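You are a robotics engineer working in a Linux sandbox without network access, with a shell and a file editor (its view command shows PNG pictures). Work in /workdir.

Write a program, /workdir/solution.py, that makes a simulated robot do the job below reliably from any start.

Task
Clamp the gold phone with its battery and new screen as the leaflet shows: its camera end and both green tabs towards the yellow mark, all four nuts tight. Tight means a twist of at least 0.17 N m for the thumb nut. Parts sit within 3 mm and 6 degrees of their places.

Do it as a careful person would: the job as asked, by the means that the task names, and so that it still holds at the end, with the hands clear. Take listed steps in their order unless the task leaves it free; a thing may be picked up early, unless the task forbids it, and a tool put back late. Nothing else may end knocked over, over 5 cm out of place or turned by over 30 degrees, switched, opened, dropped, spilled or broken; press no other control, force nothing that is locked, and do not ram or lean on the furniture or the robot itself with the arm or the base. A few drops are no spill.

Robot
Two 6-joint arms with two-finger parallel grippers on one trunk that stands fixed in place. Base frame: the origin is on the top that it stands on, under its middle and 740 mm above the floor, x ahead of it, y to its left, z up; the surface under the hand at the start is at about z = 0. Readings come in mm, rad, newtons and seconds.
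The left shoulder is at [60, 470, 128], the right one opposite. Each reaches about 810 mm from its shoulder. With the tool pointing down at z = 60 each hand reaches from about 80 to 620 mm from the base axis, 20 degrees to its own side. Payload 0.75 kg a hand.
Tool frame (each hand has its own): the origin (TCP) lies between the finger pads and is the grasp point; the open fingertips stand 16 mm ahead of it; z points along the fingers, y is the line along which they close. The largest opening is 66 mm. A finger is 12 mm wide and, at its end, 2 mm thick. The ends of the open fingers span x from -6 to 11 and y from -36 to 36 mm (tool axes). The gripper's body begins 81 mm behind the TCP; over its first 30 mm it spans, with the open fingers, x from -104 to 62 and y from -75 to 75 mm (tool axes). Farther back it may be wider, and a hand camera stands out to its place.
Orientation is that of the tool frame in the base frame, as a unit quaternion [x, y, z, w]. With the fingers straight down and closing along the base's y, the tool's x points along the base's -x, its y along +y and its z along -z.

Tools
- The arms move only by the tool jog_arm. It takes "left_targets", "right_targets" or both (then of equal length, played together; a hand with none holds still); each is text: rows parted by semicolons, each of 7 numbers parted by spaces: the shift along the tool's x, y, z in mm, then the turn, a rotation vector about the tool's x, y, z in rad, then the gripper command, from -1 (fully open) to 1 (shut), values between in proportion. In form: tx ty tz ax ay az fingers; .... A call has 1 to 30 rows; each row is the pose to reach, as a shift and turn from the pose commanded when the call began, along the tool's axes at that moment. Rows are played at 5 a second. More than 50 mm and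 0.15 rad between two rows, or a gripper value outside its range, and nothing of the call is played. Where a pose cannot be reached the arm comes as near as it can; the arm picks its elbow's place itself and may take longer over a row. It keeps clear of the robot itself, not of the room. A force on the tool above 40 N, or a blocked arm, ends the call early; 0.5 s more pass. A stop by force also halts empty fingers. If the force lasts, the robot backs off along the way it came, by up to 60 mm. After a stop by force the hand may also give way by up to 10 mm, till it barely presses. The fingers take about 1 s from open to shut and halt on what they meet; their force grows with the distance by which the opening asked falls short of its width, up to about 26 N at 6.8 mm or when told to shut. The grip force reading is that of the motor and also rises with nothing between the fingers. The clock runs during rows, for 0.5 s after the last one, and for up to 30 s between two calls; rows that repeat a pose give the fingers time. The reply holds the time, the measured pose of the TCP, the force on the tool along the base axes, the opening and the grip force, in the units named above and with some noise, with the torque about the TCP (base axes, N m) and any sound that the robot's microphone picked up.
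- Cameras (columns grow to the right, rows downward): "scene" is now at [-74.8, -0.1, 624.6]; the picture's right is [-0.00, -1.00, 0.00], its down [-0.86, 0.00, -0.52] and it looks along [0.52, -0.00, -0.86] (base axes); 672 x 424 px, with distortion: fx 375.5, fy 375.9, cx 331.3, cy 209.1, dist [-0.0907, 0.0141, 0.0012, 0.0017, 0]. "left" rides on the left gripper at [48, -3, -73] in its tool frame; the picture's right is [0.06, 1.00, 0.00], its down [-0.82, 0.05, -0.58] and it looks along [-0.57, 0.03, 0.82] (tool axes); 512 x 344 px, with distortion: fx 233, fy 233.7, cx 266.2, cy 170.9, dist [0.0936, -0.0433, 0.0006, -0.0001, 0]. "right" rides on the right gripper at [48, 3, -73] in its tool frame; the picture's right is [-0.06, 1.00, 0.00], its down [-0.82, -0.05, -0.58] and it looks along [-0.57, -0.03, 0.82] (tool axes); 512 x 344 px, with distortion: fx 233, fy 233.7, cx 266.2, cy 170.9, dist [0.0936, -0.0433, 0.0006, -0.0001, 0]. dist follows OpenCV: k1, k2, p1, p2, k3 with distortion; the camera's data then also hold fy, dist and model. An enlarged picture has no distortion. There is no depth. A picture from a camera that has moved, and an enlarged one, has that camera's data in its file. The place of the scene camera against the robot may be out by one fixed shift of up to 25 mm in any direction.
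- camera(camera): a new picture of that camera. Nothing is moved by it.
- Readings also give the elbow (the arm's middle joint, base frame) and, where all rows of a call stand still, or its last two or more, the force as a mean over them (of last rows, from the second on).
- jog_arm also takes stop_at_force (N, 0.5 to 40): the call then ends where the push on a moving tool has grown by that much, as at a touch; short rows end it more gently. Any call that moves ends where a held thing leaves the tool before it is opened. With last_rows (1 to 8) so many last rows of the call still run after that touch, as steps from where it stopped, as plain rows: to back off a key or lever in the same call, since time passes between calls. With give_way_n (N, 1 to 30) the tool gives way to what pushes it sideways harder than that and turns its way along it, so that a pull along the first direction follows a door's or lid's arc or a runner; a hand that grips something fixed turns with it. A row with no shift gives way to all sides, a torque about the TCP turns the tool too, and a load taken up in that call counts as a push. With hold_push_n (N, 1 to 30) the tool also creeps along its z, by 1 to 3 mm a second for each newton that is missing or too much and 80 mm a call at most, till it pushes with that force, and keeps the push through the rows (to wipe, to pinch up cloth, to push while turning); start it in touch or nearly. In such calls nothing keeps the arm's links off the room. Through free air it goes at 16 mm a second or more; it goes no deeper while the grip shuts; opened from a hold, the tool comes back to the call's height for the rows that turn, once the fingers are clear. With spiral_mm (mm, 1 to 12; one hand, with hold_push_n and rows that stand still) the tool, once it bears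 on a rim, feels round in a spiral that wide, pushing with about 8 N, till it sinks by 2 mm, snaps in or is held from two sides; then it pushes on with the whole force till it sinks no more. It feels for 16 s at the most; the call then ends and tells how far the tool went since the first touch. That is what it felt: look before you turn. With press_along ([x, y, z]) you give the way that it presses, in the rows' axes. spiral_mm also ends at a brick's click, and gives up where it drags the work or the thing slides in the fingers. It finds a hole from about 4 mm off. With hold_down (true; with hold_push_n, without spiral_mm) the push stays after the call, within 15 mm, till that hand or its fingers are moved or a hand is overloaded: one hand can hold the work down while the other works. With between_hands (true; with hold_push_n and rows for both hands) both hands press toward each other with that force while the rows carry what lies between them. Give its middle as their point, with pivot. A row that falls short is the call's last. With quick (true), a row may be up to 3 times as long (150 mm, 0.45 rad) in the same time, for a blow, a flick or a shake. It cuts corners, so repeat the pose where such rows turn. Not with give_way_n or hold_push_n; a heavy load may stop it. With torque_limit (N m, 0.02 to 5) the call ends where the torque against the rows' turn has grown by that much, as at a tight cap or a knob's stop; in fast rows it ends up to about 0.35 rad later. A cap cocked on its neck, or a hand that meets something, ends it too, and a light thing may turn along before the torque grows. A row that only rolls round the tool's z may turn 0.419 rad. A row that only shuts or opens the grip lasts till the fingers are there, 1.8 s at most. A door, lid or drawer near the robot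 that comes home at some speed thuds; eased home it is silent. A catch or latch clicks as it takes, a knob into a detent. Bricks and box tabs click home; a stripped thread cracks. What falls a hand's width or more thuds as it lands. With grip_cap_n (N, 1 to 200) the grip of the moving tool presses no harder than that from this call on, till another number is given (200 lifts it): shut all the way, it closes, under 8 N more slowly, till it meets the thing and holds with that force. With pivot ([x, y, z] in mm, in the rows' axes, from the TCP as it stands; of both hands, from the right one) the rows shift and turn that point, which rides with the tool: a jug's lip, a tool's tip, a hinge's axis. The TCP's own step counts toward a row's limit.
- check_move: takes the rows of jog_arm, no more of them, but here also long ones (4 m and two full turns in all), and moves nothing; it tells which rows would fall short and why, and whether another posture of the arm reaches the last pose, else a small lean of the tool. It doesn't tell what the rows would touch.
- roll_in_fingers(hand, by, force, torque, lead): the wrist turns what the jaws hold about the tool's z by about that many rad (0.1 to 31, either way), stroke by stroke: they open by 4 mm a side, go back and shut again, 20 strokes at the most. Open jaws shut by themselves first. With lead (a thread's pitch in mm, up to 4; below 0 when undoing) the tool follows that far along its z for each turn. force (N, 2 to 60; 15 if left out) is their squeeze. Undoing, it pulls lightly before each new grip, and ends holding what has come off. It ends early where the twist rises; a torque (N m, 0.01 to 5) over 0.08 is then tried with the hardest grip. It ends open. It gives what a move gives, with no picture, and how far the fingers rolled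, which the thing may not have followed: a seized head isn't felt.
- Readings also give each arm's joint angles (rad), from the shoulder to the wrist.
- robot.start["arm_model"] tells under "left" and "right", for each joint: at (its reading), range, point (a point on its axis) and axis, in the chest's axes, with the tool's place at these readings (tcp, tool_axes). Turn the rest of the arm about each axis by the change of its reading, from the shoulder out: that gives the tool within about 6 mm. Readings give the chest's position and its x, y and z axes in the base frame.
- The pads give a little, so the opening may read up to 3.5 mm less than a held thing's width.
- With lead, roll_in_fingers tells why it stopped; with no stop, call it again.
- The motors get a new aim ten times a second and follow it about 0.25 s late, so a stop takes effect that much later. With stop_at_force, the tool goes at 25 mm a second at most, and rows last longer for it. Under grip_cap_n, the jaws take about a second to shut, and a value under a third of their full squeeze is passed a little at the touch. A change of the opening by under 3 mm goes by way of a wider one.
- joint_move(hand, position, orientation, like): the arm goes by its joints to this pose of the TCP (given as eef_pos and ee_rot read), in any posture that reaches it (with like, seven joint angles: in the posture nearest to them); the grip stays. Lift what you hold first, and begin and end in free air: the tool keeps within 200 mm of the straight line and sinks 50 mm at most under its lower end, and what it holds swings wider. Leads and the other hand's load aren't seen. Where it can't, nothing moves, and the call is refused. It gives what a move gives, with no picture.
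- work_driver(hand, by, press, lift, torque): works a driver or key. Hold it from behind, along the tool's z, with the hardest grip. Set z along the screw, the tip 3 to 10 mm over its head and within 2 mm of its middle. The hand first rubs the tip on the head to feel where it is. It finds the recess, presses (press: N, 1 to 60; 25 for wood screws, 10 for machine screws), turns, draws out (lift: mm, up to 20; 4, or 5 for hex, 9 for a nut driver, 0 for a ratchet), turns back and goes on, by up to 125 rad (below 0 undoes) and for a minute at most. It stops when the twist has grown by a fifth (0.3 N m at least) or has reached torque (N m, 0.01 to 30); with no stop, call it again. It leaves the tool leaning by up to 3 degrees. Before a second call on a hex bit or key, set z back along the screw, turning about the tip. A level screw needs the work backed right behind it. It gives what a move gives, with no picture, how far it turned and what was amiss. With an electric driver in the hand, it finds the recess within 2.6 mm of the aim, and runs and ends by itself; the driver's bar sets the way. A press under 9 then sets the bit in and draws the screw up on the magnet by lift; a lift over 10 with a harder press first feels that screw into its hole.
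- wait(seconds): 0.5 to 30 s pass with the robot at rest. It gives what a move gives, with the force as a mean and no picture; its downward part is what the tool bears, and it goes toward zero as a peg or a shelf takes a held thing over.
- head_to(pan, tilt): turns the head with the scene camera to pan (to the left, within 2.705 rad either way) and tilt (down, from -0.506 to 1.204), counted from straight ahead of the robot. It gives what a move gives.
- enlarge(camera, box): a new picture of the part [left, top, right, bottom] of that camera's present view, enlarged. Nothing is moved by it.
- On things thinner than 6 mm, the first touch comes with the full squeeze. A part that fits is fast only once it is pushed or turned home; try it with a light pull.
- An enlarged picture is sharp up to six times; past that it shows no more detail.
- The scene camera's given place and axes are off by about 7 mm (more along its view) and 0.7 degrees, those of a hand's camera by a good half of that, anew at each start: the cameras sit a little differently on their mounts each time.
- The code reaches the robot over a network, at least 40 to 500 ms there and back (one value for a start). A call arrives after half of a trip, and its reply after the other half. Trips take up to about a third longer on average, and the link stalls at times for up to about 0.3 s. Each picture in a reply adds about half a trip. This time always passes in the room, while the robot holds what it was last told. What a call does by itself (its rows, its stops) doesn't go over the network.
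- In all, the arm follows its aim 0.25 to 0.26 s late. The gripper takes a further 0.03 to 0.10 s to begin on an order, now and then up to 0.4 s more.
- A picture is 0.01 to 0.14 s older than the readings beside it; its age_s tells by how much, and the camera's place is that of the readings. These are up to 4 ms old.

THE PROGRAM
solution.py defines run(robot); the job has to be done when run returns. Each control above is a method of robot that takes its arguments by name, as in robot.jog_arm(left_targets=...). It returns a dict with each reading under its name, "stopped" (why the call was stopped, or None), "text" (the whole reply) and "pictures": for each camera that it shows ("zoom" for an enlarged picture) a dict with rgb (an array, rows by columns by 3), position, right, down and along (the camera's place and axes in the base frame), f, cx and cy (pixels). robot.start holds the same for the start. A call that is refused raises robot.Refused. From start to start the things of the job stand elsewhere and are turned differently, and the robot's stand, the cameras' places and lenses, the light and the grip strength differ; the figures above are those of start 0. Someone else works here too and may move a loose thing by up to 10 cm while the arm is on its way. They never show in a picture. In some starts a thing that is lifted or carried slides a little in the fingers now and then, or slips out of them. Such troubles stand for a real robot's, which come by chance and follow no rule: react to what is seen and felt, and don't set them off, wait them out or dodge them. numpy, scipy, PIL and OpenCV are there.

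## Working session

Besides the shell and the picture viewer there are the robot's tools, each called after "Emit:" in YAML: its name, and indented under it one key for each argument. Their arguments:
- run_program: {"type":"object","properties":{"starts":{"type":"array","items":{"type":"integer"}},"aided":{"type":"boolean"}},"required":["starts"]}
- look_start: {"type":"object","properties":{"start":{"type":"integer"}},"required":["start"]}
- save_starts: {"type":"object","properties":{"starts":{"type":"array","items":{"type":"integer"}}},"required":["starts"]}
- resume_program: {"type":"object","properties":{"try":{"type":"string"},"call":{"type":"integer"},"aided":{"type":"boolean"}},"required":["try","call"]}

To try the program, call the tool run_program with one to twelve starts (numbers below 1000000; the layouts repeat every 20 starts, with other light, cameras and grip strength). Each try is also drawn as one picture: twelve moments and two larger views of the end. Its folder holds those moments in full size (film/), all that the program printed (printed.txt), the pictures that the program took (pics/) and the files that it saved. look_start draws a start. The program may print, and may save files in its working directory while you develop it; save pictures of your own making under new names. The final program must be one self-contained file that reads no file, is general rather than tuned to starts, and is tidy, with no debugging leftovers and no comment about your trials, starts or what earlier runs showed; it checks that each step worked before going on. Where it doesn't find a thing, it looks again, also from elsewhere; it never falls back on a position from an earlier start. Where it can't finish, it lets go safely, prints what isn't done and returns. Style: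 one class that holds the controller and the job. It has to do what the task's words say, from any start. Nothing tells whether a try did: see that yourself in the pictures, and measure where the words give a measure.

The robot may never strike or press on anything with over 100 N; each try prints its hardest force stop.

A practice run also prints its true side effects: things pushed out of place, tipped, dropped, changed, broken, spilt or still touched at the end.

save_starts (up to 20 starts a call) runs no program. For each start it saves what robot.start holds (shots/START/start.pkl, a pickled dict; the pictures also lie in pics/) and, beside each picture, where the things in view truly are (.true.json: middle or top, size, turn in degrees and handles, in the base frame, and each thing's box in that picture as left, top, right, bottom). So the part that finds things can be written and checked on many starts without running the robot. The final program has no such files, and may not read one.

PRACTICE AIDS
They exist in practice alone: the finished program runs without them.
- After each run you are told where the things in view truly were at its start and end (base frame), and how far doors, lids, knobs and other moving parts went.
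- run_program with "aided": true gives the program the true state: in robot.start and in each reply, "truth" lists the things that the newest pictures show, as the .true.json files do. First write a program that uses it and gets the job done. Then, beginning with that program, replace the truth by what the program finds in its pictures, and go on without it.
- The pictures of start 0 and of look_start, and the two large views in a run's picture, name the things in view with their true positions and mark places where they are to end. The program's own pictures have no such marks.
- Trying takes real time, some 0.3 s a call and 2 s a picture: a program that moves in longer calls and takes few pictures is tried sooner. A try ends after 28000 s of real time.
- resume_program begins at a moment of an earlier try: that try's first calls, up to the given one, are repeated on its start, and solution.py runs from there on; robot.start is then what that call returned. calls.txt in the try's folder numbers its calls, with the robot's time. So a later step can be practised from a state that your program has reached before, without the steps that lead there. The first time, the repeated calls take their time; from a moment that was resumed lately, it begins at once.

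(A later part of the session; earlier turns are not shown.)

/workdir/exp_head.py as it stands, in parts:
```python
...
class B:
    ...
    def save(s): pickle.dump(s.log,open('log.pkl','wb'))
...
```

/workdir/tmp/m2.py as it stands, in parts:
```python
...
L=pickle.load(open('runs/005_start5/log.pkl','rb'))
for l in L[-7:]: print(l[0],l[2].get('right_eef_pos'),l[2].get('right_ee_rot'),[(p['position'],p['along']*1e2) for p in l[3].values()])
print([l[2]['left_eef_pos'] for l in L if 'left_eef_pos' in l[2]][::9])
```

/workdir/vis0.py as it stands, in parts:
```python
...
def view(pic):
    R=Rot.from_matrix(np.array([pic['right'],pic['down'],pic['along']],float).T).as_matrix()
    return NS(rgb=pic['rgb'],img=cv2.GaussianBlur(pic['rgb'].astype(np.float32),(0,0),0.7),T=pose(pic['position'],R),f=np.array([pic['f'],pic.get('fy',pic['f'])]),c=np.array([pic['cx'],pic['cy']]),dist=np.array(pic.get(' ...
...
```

```bash
cd /workdir && mkdir -p src && cat > src/a_core.py <<'E'
"""Assemble the screen clamp round the gold phone, step by step as its leaflet shows.

Lengths are in mm and angles in rad. Poses are 4x4 matrices in the work frame: its origin is on
the table under the middle of the clamp, y points to the yellow mark and z up. Things are located
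by fitting their edges to pictures; the same fits on the clamp calibrate the arms.
"""
from itertools import product
from types import SimpleNamespace as Record

import cv2
import numpy as np
from scipy.optimize import least_squares
from scipy.spatial import ConvexHull
from scipy.spatial.transform import Rotation

# ---------------------------------------------------------------- poses

DEG = np.pi / 180
UP = np.array([0.0, 0.0, 1.0])


def rot_x(a):
    c, s = np.cos(a), np.sin(a)
    return np.array([[1, 0, 0], [0, c, -s], [0, s, c]])


def rot_y(a):
    c, s = np.cos(a), np.sin(a)
    return np.array([[c, 0, s], [0, 1, 0], [-s, 0, c]])


def rot_z(a):
    c, s = np.cos(a), np.sin(a)
    return np.array([[c, -s, 0], [s, c, 0], [0, 0, 1]])


def rot(vector):
    return Rotation.from_rotvec(vector).as_matrix()


def rotvec(matrix):
    return Rotation.from_matrix(matrix).as_rotvec()


def pose(place=(0, 0, 0), turn=np.eye(3)):
    result = np.eye(4)
    result[:3, :3], result[:3, 3] = turn, place
    return result


def inverse(T):
    return pose(-T[:3, :3].T @ T[:3, 3], T[:3, :3].T)


def apply(T, points):
    return np.asarray(points, float) @ T[:3, :3].T + T[:3, 3]


def twist(x):
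    return pose(x[:3], rot(x[3:]))


def untwist(T):
    return np.r_[T[:3, 3], rotvec(T[:3, :3])]


def raised(T, height):
    return pose((0, 0, height)) @ T


def backed(T, distance):
    return T @ pose((0, 0, -distance))


def unit(vector):
    return vector / (np.linalg.norm(vector, axis=-1, keepdims=True) + 1e-12)


def angle_between(a, b):
    return np.arccos(np.clip(unit(a) @ unit(b), -1, 1))


def swing(a, b):
    """The smallest rotation that takes direction a to direction b."""
    return rot(unit(np.cross(a, b)) * angle_between(a, b))


# ---------------------------------------------------------------- the arms

HANDS = ("left", "right")
SIDE = {"left": -1, "right": 1}
SHOULDER = {"left": np.array([60.0, 470.0, 128.0]), "right": np.array([60.0, -470.0, 128.0])}
UPPER_ARM, FOREARM, HAND_LENGTH = np.array([59.55, 0.0, 300.0]), 300.0, 199.8
ELBOW_STRAIGHT = np.arctan2(UPPER_ARM[0], UPPER_ARM[2])
JOINT_LOW = np.array([-2.9, -1.7, ELBOW_STRAIGHT + 0.13, -2.0, 0.25, -2.9])
JOINT_HIGH = np.array([2.9, 1.15, 2.95, 2.0, 2.12, 2.9])
TIP, MAX_GAP = 16.0, 66.0


def forward(hand, q):
    """The tool's pose in the base frame at these joint angles."""
    s = SIDE[hand]
    upper = rot_z(s * q[0]) @ rot_y(q[1])
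    fore = upper @ rot_y(q[2])
    tool = fore @ rot_z(s * q[3]) @ rot_y(q[4]) @ rot_z(s * q[5])
    return pose(SHOULDER[hand] + upper @ UPPER_ARM + fore[:, 2] * FOREARM + tool[:, 2] * HAND_LENGTH, tool)


def solve_joints(hand, T):
    """Joint angles with the elbow up for a tool pose in the base frame; None if out of reach."""
    s = SIDE[hand]
    wrist = T[:3, 3] - T[:3, 2] * HAND_LENGTH - SHOULDER[hand]
    upper = np.linalg.norm(UPPER_ARM)
    cosine = (wrist @ wrist - upper ** 2 - FOREARM ** 2) / (2 * upper * FOREARM)
    if abs(cosine) > 1:
        return None
    bend, heading = np.arccos(cosine), np.arctan2(wrist[1], wrist[0])
    shoulder = (np.arctan2(np.hypot(*wrist[:2]), wrist[2]) - ELBOW_STRAIGHT
                - np.arctan2(FOREARM * np.sin(bend), upper + FOREARM * cosine))
    elbow = bend + ELBOW_STRAIGHT
    M = (rot_z(heading) @ rot_y(shoulder + elbow)).T @ T[:3, :3]
    return np.array([s * heading, shoulder, elbow, s * np.arctan2(M[1, 2], M[0, 2]),
                     np.arccos(np.clip(M[2, 2], -1, 1)), s * np.arctan2(M[2, 1], -M[2, 0])])


def gravity_load(q):
    """Rough torque (N m) of the arm's own weight on each joint."""
    pitch = q[1] + q[2]
    hand = 0.8 * (np.sin(pitch) * np.cos(q[4]) + np.cos(pitch) * np.sin(q[4]) * np.cos(q[3]))
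    elbow = 3.67 * np.sin(pitch) + hand
    return np.array([0, elbow + 6.78 * np.sin(q[1] + ELBOW_STRAIGHT), elbow, 0, 0, 0])


# ---------------------------------------------------------------- shapes
# An edge sample is a row: point, tangent, the normals of its two faces (the second one points
# out of the outline) and its polarity (1: brighter inside the outline, -1: darker, 0: either).

def rectangle(a, b, radius=0.0, centre=(0, 0)):
    steps = np.linspace(0, 1, 4) if radius else [0]
    return np.array([(sx * (a - radius) + radius * np.cos((k + t) * np.pi / 2),
                      sy * (b - radius) + radius * np.sin((k + t) * np.pi / 2))
                     for k, (sx, sy) in enumerate(((1, 1), (-1, 1), (-1, -1), (1, -1)))
                     for t in steps]) + centre


def circle(radius, centre=(0, 0), count=24):
    t = np.arange(count) * 2 * np.pi / count
    return radius / np.cos(np.pi / count) * np.c_[np.cos(t), np.sin(t)] + centre


def line(a, b, face, outward, step, polarity=0):
    a, b = np.array(a, float), np.array(b, float)
    count = max(1, round(np.linalg.norm(b - a) / step))
    return [[*(a + (b - a) * (i + 0.5) / count), *unit(b - a), *face, *outward, polarity]
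            for i in range(count)]


def rim(outline, z, up, step, polarity=0, flat=False):
    """Edge samples round a level outline: a face's border or, if flat, a pattern on a face."""
    rows = []
    for a, b in zip(outline, np.roll(outline, -1, 0)):
        outward = unit(np.array([b[1] - a[1], a[0] - b[0], 0.0])) * (0.05 if flat else 1)
        rows += line((*a, z), (*b, z), (0, 0, up), outward, step, polarity)
    return rows


def uprights(outline, z0, z1, step):
    rows = []
    for before, corner, after in zip(np.roll(outline, 1, 0), outline, np.roll(outline, -1, 0)):
        faces = [unit(np.array([d[1], -d[0], 0.0])) for d in (corner - before, after - corner)]
        rows += line((*corner, z0), (*corner, z1), *faces, step)
    return rows


def prism(outline, z0, z1):
    return np.array([(*p, z) for p in outline for z in (z0, z1)])


def post(radius, z0, z1, centre=(0, 0)):
    return prism(circle(radius * 0.97, centre, 10), z0, z1)


def planes(corners):
    """The faces of the convex hull of these corners, as rows (normal, offset), negative inside."""
    return np.unique(ConvexHull(corners).equations.round(5), axis=0)


def moved(solids, T):
    return [np.c_[n, solid[:, 3] - n @ T[:3, 3]] for solid in solids for n in [solid[:, :3] @ T[:3, :3].T]]


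def make_shape(edges, lumps, tubes=(), spots=(), **more):
    """lumps: corners of its convex pieces; tubes: round walls; spots: marks that tell its ends apart."""
    edges, corners = np.array(edges), np.vstack(lumps)
    return Record(edges=edges, tubes=tubes, spots=spots, solids=[planes(lump) for lump in lumps],
                  corners=corners, points=np.vstack([corners, edges[::3, :3]]),
                  middle=(corners.min(0) + corners.max(0)) / 2, **more)


# ---------------------------------------------------------------- pictures

def make_view(picture, camera, blockers=()):
    """A picture with the pose of its camera and the solids that may hide things in it."""
    smooth = cv2.GaussianBlur(picture["rgb"].astype(np.float32), (0, 0), 0.7)
    return Record(rgb=smooth, image=np.sqrt(smooth + 8), camera=camera, blockers=list(blockers), slopes={},
                  size=np.array(smooth.shape[1::-1]), centre=np.array([picture["cx"], picture["cy"]]),
                  focal=np.array([picture["f"], picture.get("fy", picture["f"])]),
                  distortion=np.array(picture.get("dist", np.zeros(5)), float))


def stated_pose(picture):
    axes = np.array([picture["right"], picture["down"], picture["along"]], float).T
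    return pose(picture["position"], rot(rotvec(axes)))


def project(view, points):
    """Pixels of points in the work frame; what lies behind the camera goes far outside."""
    local = apply(inverse(view.camera), points)
    depth = np.maximum(local[..., 2], 1.0)
    x, y = local[..., 0] / depth, local[..., 1] / depth
    k1, k2, p1, p2 = view.distortion[:4]
    r2 = np.minimum(x * x + y * y, 2.2)
    gain = 1 + k1 * r2 + k2 * r2 * r2
    pixels = np.stack([x * gain + 2 * p1 * x * y + p2 * (r2 + 2 * x * x),
                       y * gain + p1 * (r2 + 2 * y * y) + 2 * p2 * x * y], -1) * view.focal + view.centre
    return np.where(local[..., 2:] > 10, pixels, -1e4)


def ray_hit(view, pixel, height):
    """Where the ray of a pixel meets a level plane (lens distortion left out)."""
    ray = view.camera[:3, :3] @ np.r_[(pixel - view.centre) / view.focal, 1]
    return view.camera[:3, 3] + ray * (height - view.camera[2, 3]) / ray[2]


def inside(view, pixels, border=3):
    return ((pixels > border) & (pixels < view.size - 1 - border)).all(-1)


def sample(image, pixels):
    pixels = pixels.astype(np.float32)
    return cv2.remap(image, pixels[..., 0], pixels[..., 1], cv2.INTER_LINEAR, borderMode=cv2.BORDER_REPLICATE)


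def hidden(points, eye, solids, grow):
    """Which points have one of the solids, grown by so much, between them and the eye."""
    result = np.zeros(len(points), bool)
    for solid in solids:
        height = points @ solid[:, :3].T + solid[:, 3] - grow
        rate = (eye - points) @ solid[:, :3].T + 1e-9
        t = -height / rate
        result |= np.where(rate < 0, t, 0).max(1).clip(0) < np.where(rate > 0, t, 1).min(1).clip(None, 1)
    return result


def visible_edges(view, shape, T):
    """The shape's edge samples that the view shows, with its round walls' outlines added."""
    eye = apply(inverse(T), view.camera[:3, 3])
    edges = shape.edges
    toward = unit(eye - edges[:, :3])
    facing = np.maximum((toward * edges[:, 6:9]).sum(1), (toward * edges[:, 9:12]).sum(1))
    edges = list(edges[facing > 0.1])
    for x, y, radius, z0, z1 in shape.tubes:
        dx, dy = eye[:2] - (x, y)
        for side in (1, -1) if np.hypot(dx, dy) > 1.5 * radius else ():
            normal = rot_z(np.arctan2(dy, dx) + side * np.arccos(radius / np.hypot(dx, dy)))[:, 0]
            foot = radius * normal + (x, y, 0)
            edges += line(foot + UP * (z0 + 1), foot + UP * (z1 - 1), normal, normal, 2)
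    edges = np.array(edges).reshape(-1, 13)
    edges = edges[inside(view, project(view, apply(T, edges[:, :3])))]
    edges = edges[~hidden(edges[:, :3], eye, shape.solids, -0.5)]
    return edges[~hidden(apply(T, edges[:, :3]), view.camera[:3, 3], view.blockers, 0.7)]


def outline_normals(view, edges, T):
    pixels = project(view, apply(T, edges[:, :3]))
    along = unit(project(view, apply(T, edges[:, :3] + 0.3 * edges[:, 3:6])) - pixels)
    outward = project(view, apply(T, edges[:, :3] + 0.3 * edges[:, 9:12])) - pixels
    normals = np.c_[along[:, 1], -along[:, 0]]
    return pixels, normals * np.where((outward * normals).sum(1) < 0, -1, 1)[:, None]


def edge_strength(change, polarity):
    return np.where(polarity * change.sum(-1) > 0, 0, np.linalg.norm(change, axis=-1))


def match_edges(view, edges, T, reach):
    """For each sample the nearest clear edge within reach pixels: its place, normal and weight."""
    pixels, normals = outline_normals(view, edges, T)
    steps = np.arange(-reach - 1.5, reach + 1.6, 0.5)
    across = pixels[:, None] + steps[None, :, None] * normals[:, None]
    along = (normals[:, ::-1] * (1, -1))[:, None]
    profile = np.mean([sample(view.image, across + k * along) for k in (-1.5, -0.5, 0.5, 1.5)], axis=0)
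    strength, steps = edge_strength(profile[:, 2:] - profile[:, :-2], edges[:, 12:]), steps[1:-1]
    middle = strength[:, 1:-1]
    peaks = (middle >= strength[:, 2:]) & (middle > strength[:, :-2])
    merit = peaks * np.minimum(middle, 1.2) * np.exp(-0.75 * (steps[1:-1] / reach) ** 2)
    best, rows = merit.argmax(1) + 1, np.arange(len(edges))
    a, b, c = (strength[rows, best + k] for k in (-1, 0, 1))
    offset = steps[best] + np.clip(0.25 * (a - c) / np.minimum(a - 2 * b + c, -1e-6), -0.5, 0.5)
    weight = np.clip((b - 0.18) / 0.35, 0, 1) * (merit.max(1) > 0)
    return pixels + offset[:, None] * normals, normals, weight


def fit_shape(view, shape, T, reaches, slack, prior=None):
    """Refine a pose on the picture's edges. slack: how far (mm and rad, along and about the
    shape's axes) it is expected to lie from the prior. The score is the share of edges found."""
    prior = T if prior is None else prior
    stiffness = np.diag(1 / np.square(slack))
    for reach in reaches:
        edges = visible_edges(view, shape, T)
        if len(edges) < 12:
            return Record(pose=T, score=0.0, count=0, information=stiffness)
        targets, normals, weight = match_edges(view, edges, T, reach)
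        for _ in range(3):
            pixels = project(view, apply(T, edges[:, :3]))
            miss = ((targets - pixels) * normals).sum(1)
            nudged = np.stack([project(view, apply(T @ nudge, edges[:, :3])) for nudge in NUDGES])
            jacobian = ((nudged - pixels) * normals).sum(2).T / 1e-3
            trust = weight / (1 + (miss / (0.35 * reach)) ** 2) ** 2
            information = (jacobian.T * trust) @ jacobian * 0.3
            step = np.linalg.solve(information + stiffness, (jacobian.T * trust) @ miss * 0.3
                                   + stiffness @ untwist(inverse(T) @ prior))
            T = T @ twist(step)
    miss = miss - jacobian @ step
    found = weight * np.exp(-(miss / (0.5 * reaches[-1])) ** 2)
    return Record(pose=T, score=found.mean(), count=found.sum(), information=information)


NUDGES = [twist(row * 1e-3) for row in np.eye(6)]


def search_shape(view, shape, poses, radius, blur, keep):
    """Slide each trial pose over the picture by up to radius pixels; return the best few."""
    if blur not in view.slopes:
        soft = cv2.GaussianBlur(view.image, (0, 0), blur) * (blur / 8)
        view.slopes[blur] = [cv2.Sobel(soft, -1, *order) for order in ((1, 0), (0, 1))]
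    grid = np.linspace(-radius, radius, 2 * int(radius / blur / 1.2) + 3)
    shifts = np.array([shift for shift in product(grid, grid) if np.hypot(*shift) <= radius * 1.1])
    results = []
    for T in poses:
        edges = visible_edges(view, shape, T)
        if len(edges) < 12:
            continue
        edges = edges[np.linspace(0, len(edges) - 1, min(len(edges), 110)).astype(int)]
        pixels, normals = outline_normals(view, edges, T)
        slid = pixels + shifts[:, None]
        change = sum(sample(slope, slid) * normals[:, [k]] for k, slope in enumerate(view.slopes[blur]))
        merit = (np.tanh(edge_strength(change, edges[:, 12]) / 0.9) * inside(view, slid)).mean(1)
        anchor = apply(T, edges[:, :3].mean(0))
        pixel = project(view, anchor)
        move = ray_hit(view, pixel + shifts[merit.argmax()], anchor[2]) - ray_hit(view, pixel, anchor[2])
        results.append((merit.max(), pose(move) @ T))
    return [T for _, T in sorted(results, key=lambda result: -result[0])[:keep]]


E
cat > dev.py <<'E'
import sys, json, glob, pickle
from PIL import Image
exec(open('/workdir/src/a_core.py').read())
np.set_printoptions(precision=2,suppress=True,linewidth=200)
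def loadpic(f):
    p=json.load(open(f[:-4]+'.json')); p['rgb']=np.array(Image.open(f).convert('RGB')); return p
def load(f):
    p=loadpic(f); return make_view(p,stated_pose(p))
def draw(v,items,s=1,reach=2,crop=None):
    im=cv2.resize(v.rgb.clip(0,255).astype(np.uint8),None,fx=s,fy=s,interpolation=cv2.INTER_CUBIC)
    for shape,T in items:
        E=visible_edges(v,shape,T)
        if len(E)==0: continue
        tg,n,w=match_edges(v,E,T,reach); px=project(v,apply(T,E[:,:3])); r=((tg-px)*n).sum(1)
        for p,ri,wi in zip(px,r,w): cv2.circle(im,tuple(int(round(x)) for x in (p+.5)*s-.5),1 if s>1 else 0,(0,255,0) if abs(ri)<1 and wi>.3 else (255,0,0),-1)
    return im
def grid(ims,cols,out='tmp/a.png'):
    h=max(i.shape[0] for i in ims); w=max(i.shape[1] for i in ims); rows=(len(ims)+cols-1)//cols
    m=np.zeros((h*rows,w*cols,3),np.uint8)
    for k,i in enumerate(ims): m[k//cols*h:k//cols*h+i.shape[0],k%cols*w:k%cols*w+i.shape[1]]=i
    Image.fromarray(m).save(out)
def geofit(maker,G,data,keys,reaches=(5,4,3,2.5,2,2)):
    from scipy.spatial import cKDTree
    G=dict(G)
    for reach in reaches:
        sh=maker(**G); shp=[maker(**dict(G,**{k:G[k]+1e-3})) for k in keys]
        A=np.eye(len(keys))*1.0; B=np.zeros(len(keys))
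        for d in data:
            v=d[0]; T=d[1]=fit_shape(v,sh,d[1],(reach,reach),d[2]).pose
            E=visible_edges(v,sh,T); tg,n,w=match_edges(v,E,T,reach); px=project(v,apply(T,E[:,:3])); r=((tg-px)*n).sum(1); W=w/(1+(r/(.4*reach))**2)**2
            Jg=[]
            for s in shp:
                E2=visible_edges(v,s,T); dd,i=cKDTree(E2[:,:6]).query(E[:,:6])
                Jg.append(np.where(dd<.01,((project(v,apply(T,E2[i,:3]))-px)*n).sum(1)*1e3,0))
            Jg=np.array(Jg).T
            J=np.stack([((project(v,apply(T@u,E[:,:3]))-px)*n).sum(1)*1e3 for u in NUDGES],1)
            Jg=Jg-J@np.linalg.solve((J.T*W)@J+np.diag(1/np.square(d[2])),(J.T*W)@Jg)
            A+=(Jg.T*W)@Jg; B+=(Jg.T*W)@r
        for k,dx in zip(keys,np.linalg.solve(A,B)): G[k]+=dx
    print({k:round(float(G[k]),2) for k in keys})
    return G
E
cat > tmp/parts.py <<'E'
exec(open('dev.py').read())
P='runs/008_start3/pics/'; S='runs/007_start3/pics/'
def stop(a=12.5,t=10,c=2,cz=24.5,H=28,hr=3):
    L=lambda t:np.array([(-a,-a),(a,-a),(a,t-a),(t-a,t-a),(t-a,a),(-a,a)])
    E=rim(L(t-c),H,1,1.5)+rim(L(t),0,-1,1.5)+uprights(L(t),0,cz,1.5)
    E+=line((a,t-a,cz),(t-a,t-a,cz),(0,1,0),(0,.85,.5),1.5)+line((t-a,a,cz),(t-a,t-a,cz),(1,0,0),(.85,0,.5),1.5)
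    for h in((6.1,-7.5),(-7.5,6.1)): E+=rim(circle(hr,h,10),0,-1,9,-1,True)
    leg=np.vstack([prism(rectangle(a,t/2,0,(0,t/2-a)),0,cz),prism(rectangle(a,(t-c)/2,0,(0,(t-c)/2-a)),0,H)])
    return make_shape(E,[leg,leg[:,[1,0,2]]])
def flat(a=29,b=62,r=5,H=8,bev=.3,**k):
    o=rectangle(a,b,r); E=rim(o,H-bev,1,3)+rim(o,bev,-1,3); lumps=[prism(o,0,H)]; tubes=[]
    if 'wa' in k: E+=rim(rectangle(k['wa'],k['wb'],0,(0,k['wy'])),k['wz'],1,3,-1,True)
    if 'pa' in k: E+=rim(rectangle(k['pa'],k['pb'],0,(0,k['py'])),H,1,3,0,True)
    if 'kr' in k: E+=rim(circle(k['kr']),k['kz'],1,9)+rim(circle(k['kr']),H,1,9,-1,True); lumps.append(post(k['kr'],H,k['kz'])); tubes=[(0,0,k['kr'],H,k['kz'])]
    if 'hy' in k:
        for s in(1,-1): E+=rim(circle(k['hr'],(0,s*k['hy']),12),H,1,9,0,True)
    return make_shape(E,lumps,tubes)
def nut(R=12,H=14,z=4,hub=7,hr=3.3):
    return make_shape(rim(circle(R,count=36),H,1,9)+rim(circle(R,count=36),z,-1,9)+rim(circle(hub),0,-1,9)+rim(circle(hr,count=16),H,1,9,0,True),[post(R,z,H),post(hub,0,z)],[(0,0,R,z,H)])
def ring(R=9,H=10,hr=4):
    return make_shape(rim(circle(R,count=36),H-.3,1,9)+rim(circle(R,count=36),.3,-1,9)+rim(circle(hr,count=16),H,1,9,0,True),[post(R,0,H)],[(0,0,R,0,H)])
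ims=[]
def go(maker,G,keys,items,rots=None):
    data=[]
    for f,px,z,rs in items:
        v=load(f); sh=maker(**G); c=ray_hit(v,np.array(px,float),z)
        hy=[pose(c,R)@pose(-sh.middle) for R in rs]
        sl=(10,10,10,.2,.2,.2)
        b=max((fit_shape(v,sh,T,(16,10,7,5,3),sl) for T in search_shape(v,sh,hy,24,4,8)),key=lambda f:f.score); data.append([v,b.pose,sl])
    G=geofit(maker,G,data,keys)
    for d in data: ims.append(draw(d[0],[(maker(**G),d[1])],2)[::2,::2] if 0 else cv2.resize(draw(d[0],[(maker(**G),d[1])],2),(512,344),interpolation=cv2.INTER_AREA))
yaw=[rot_z(a*DEG) for a in range(0,360,10)]; near=[rot_z(a*DEG) for a in (-5,0,5)]; ly=[R@rot_x(np.pi/2) for R in yaw]+[R@rot_y(-np.pi/2) for R in yaw]
go(stop,dict(t=10,c=2,cz=24.5,H=28,hr=3),['t','c','cz','H','hr'],[(P+'053_zoom.png',(240,225),22,yaw),(P+'049_zoom.png',(240,205),13,ly),(S+'009_zoom.png',(307,174),0,ly)])
go(flat,dict(a=29,r=4,H=8,wa=23,wb=37,wy=-9,wz=7,pa=26,pb=13,py=47),['a','r','wa','wb','wy','wz','pa','pb','py'],[(P+'019_zoom.png',(245,160),20,near),('runs/004_start5/pics/008_zoom.png',(340,197),20,near)])
go(flat,dict(a=29,r=6,H=3,wa=26.5,wb=48,wy=0,wz=3),['a','r','wa','wb','wy'],[(P+'033_zoom.png',(245,160),18,near)])
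go(flat,dict(a=22,b=36,r=2,H=5),['a','r'],[(P+'029_zoom.png',(245,160),18,near)])
go(flat,dict(a=29,r=6,H=8,kr=8,kz=28),['a','r','H','kr','kz'],[(P+'038_zoom.png',(250,150),19,yaw),(S+'010_zoom.png',(357,180),19,yaw)])
go(flat,dict(a=10,b=63,r=0,H=10,hy=52,hr=4),['a','hy','hr'],[(P+'067_zoom.png',(268,200),13,yaw)])
go(nut,dict(H=14,z=4,hub=7,hr=3.3),['H','z','hub','hr'],[(P+'072_zoom.png',(293,165),15,near),(P+'063_zoom.png',(360,95),12,ly)])
go(ring,dict(H=10,hr=4),['H','hr'],[(S+'011_zoom.png',(386,297),5,near)])
grid(ims,3)
E
time python3 tmp/parts.py
```

```text
{'t': 10.36, 'c': 1.45, 'cz': 24.92, 'H': 28.34, 'hr': 2.84}
{'a': 29.1, 'r': 4.13, 'wa': 23.0, 'wb': 37.0, 'wy': -9.0, 'wz': 7.0, 'pa': 26.1, 'pb': 13.43, 'py': 46.57}
{'a': 29.19, 'r': 5.96, 'wa': 24.8, 'wb': 47.21, 'wy': -1.17}
{'a': 21.81, 'r': 1.88}
{'a': 29.08, 'r': 5.47, 'H': 7.52, 'kr': 8.88, 'kz': 27.08}
{'a': 9.93, 'hy': 51.92, 'hr': 3.71}
{'H': 13.09, 'z': 4.0, 'hub': 6.58, 'hr': 3.27}
{'H': 9.56, 'hr': 3.45}
real	0m5.261s
user	0m5.243s
sys	0m0.116s
```

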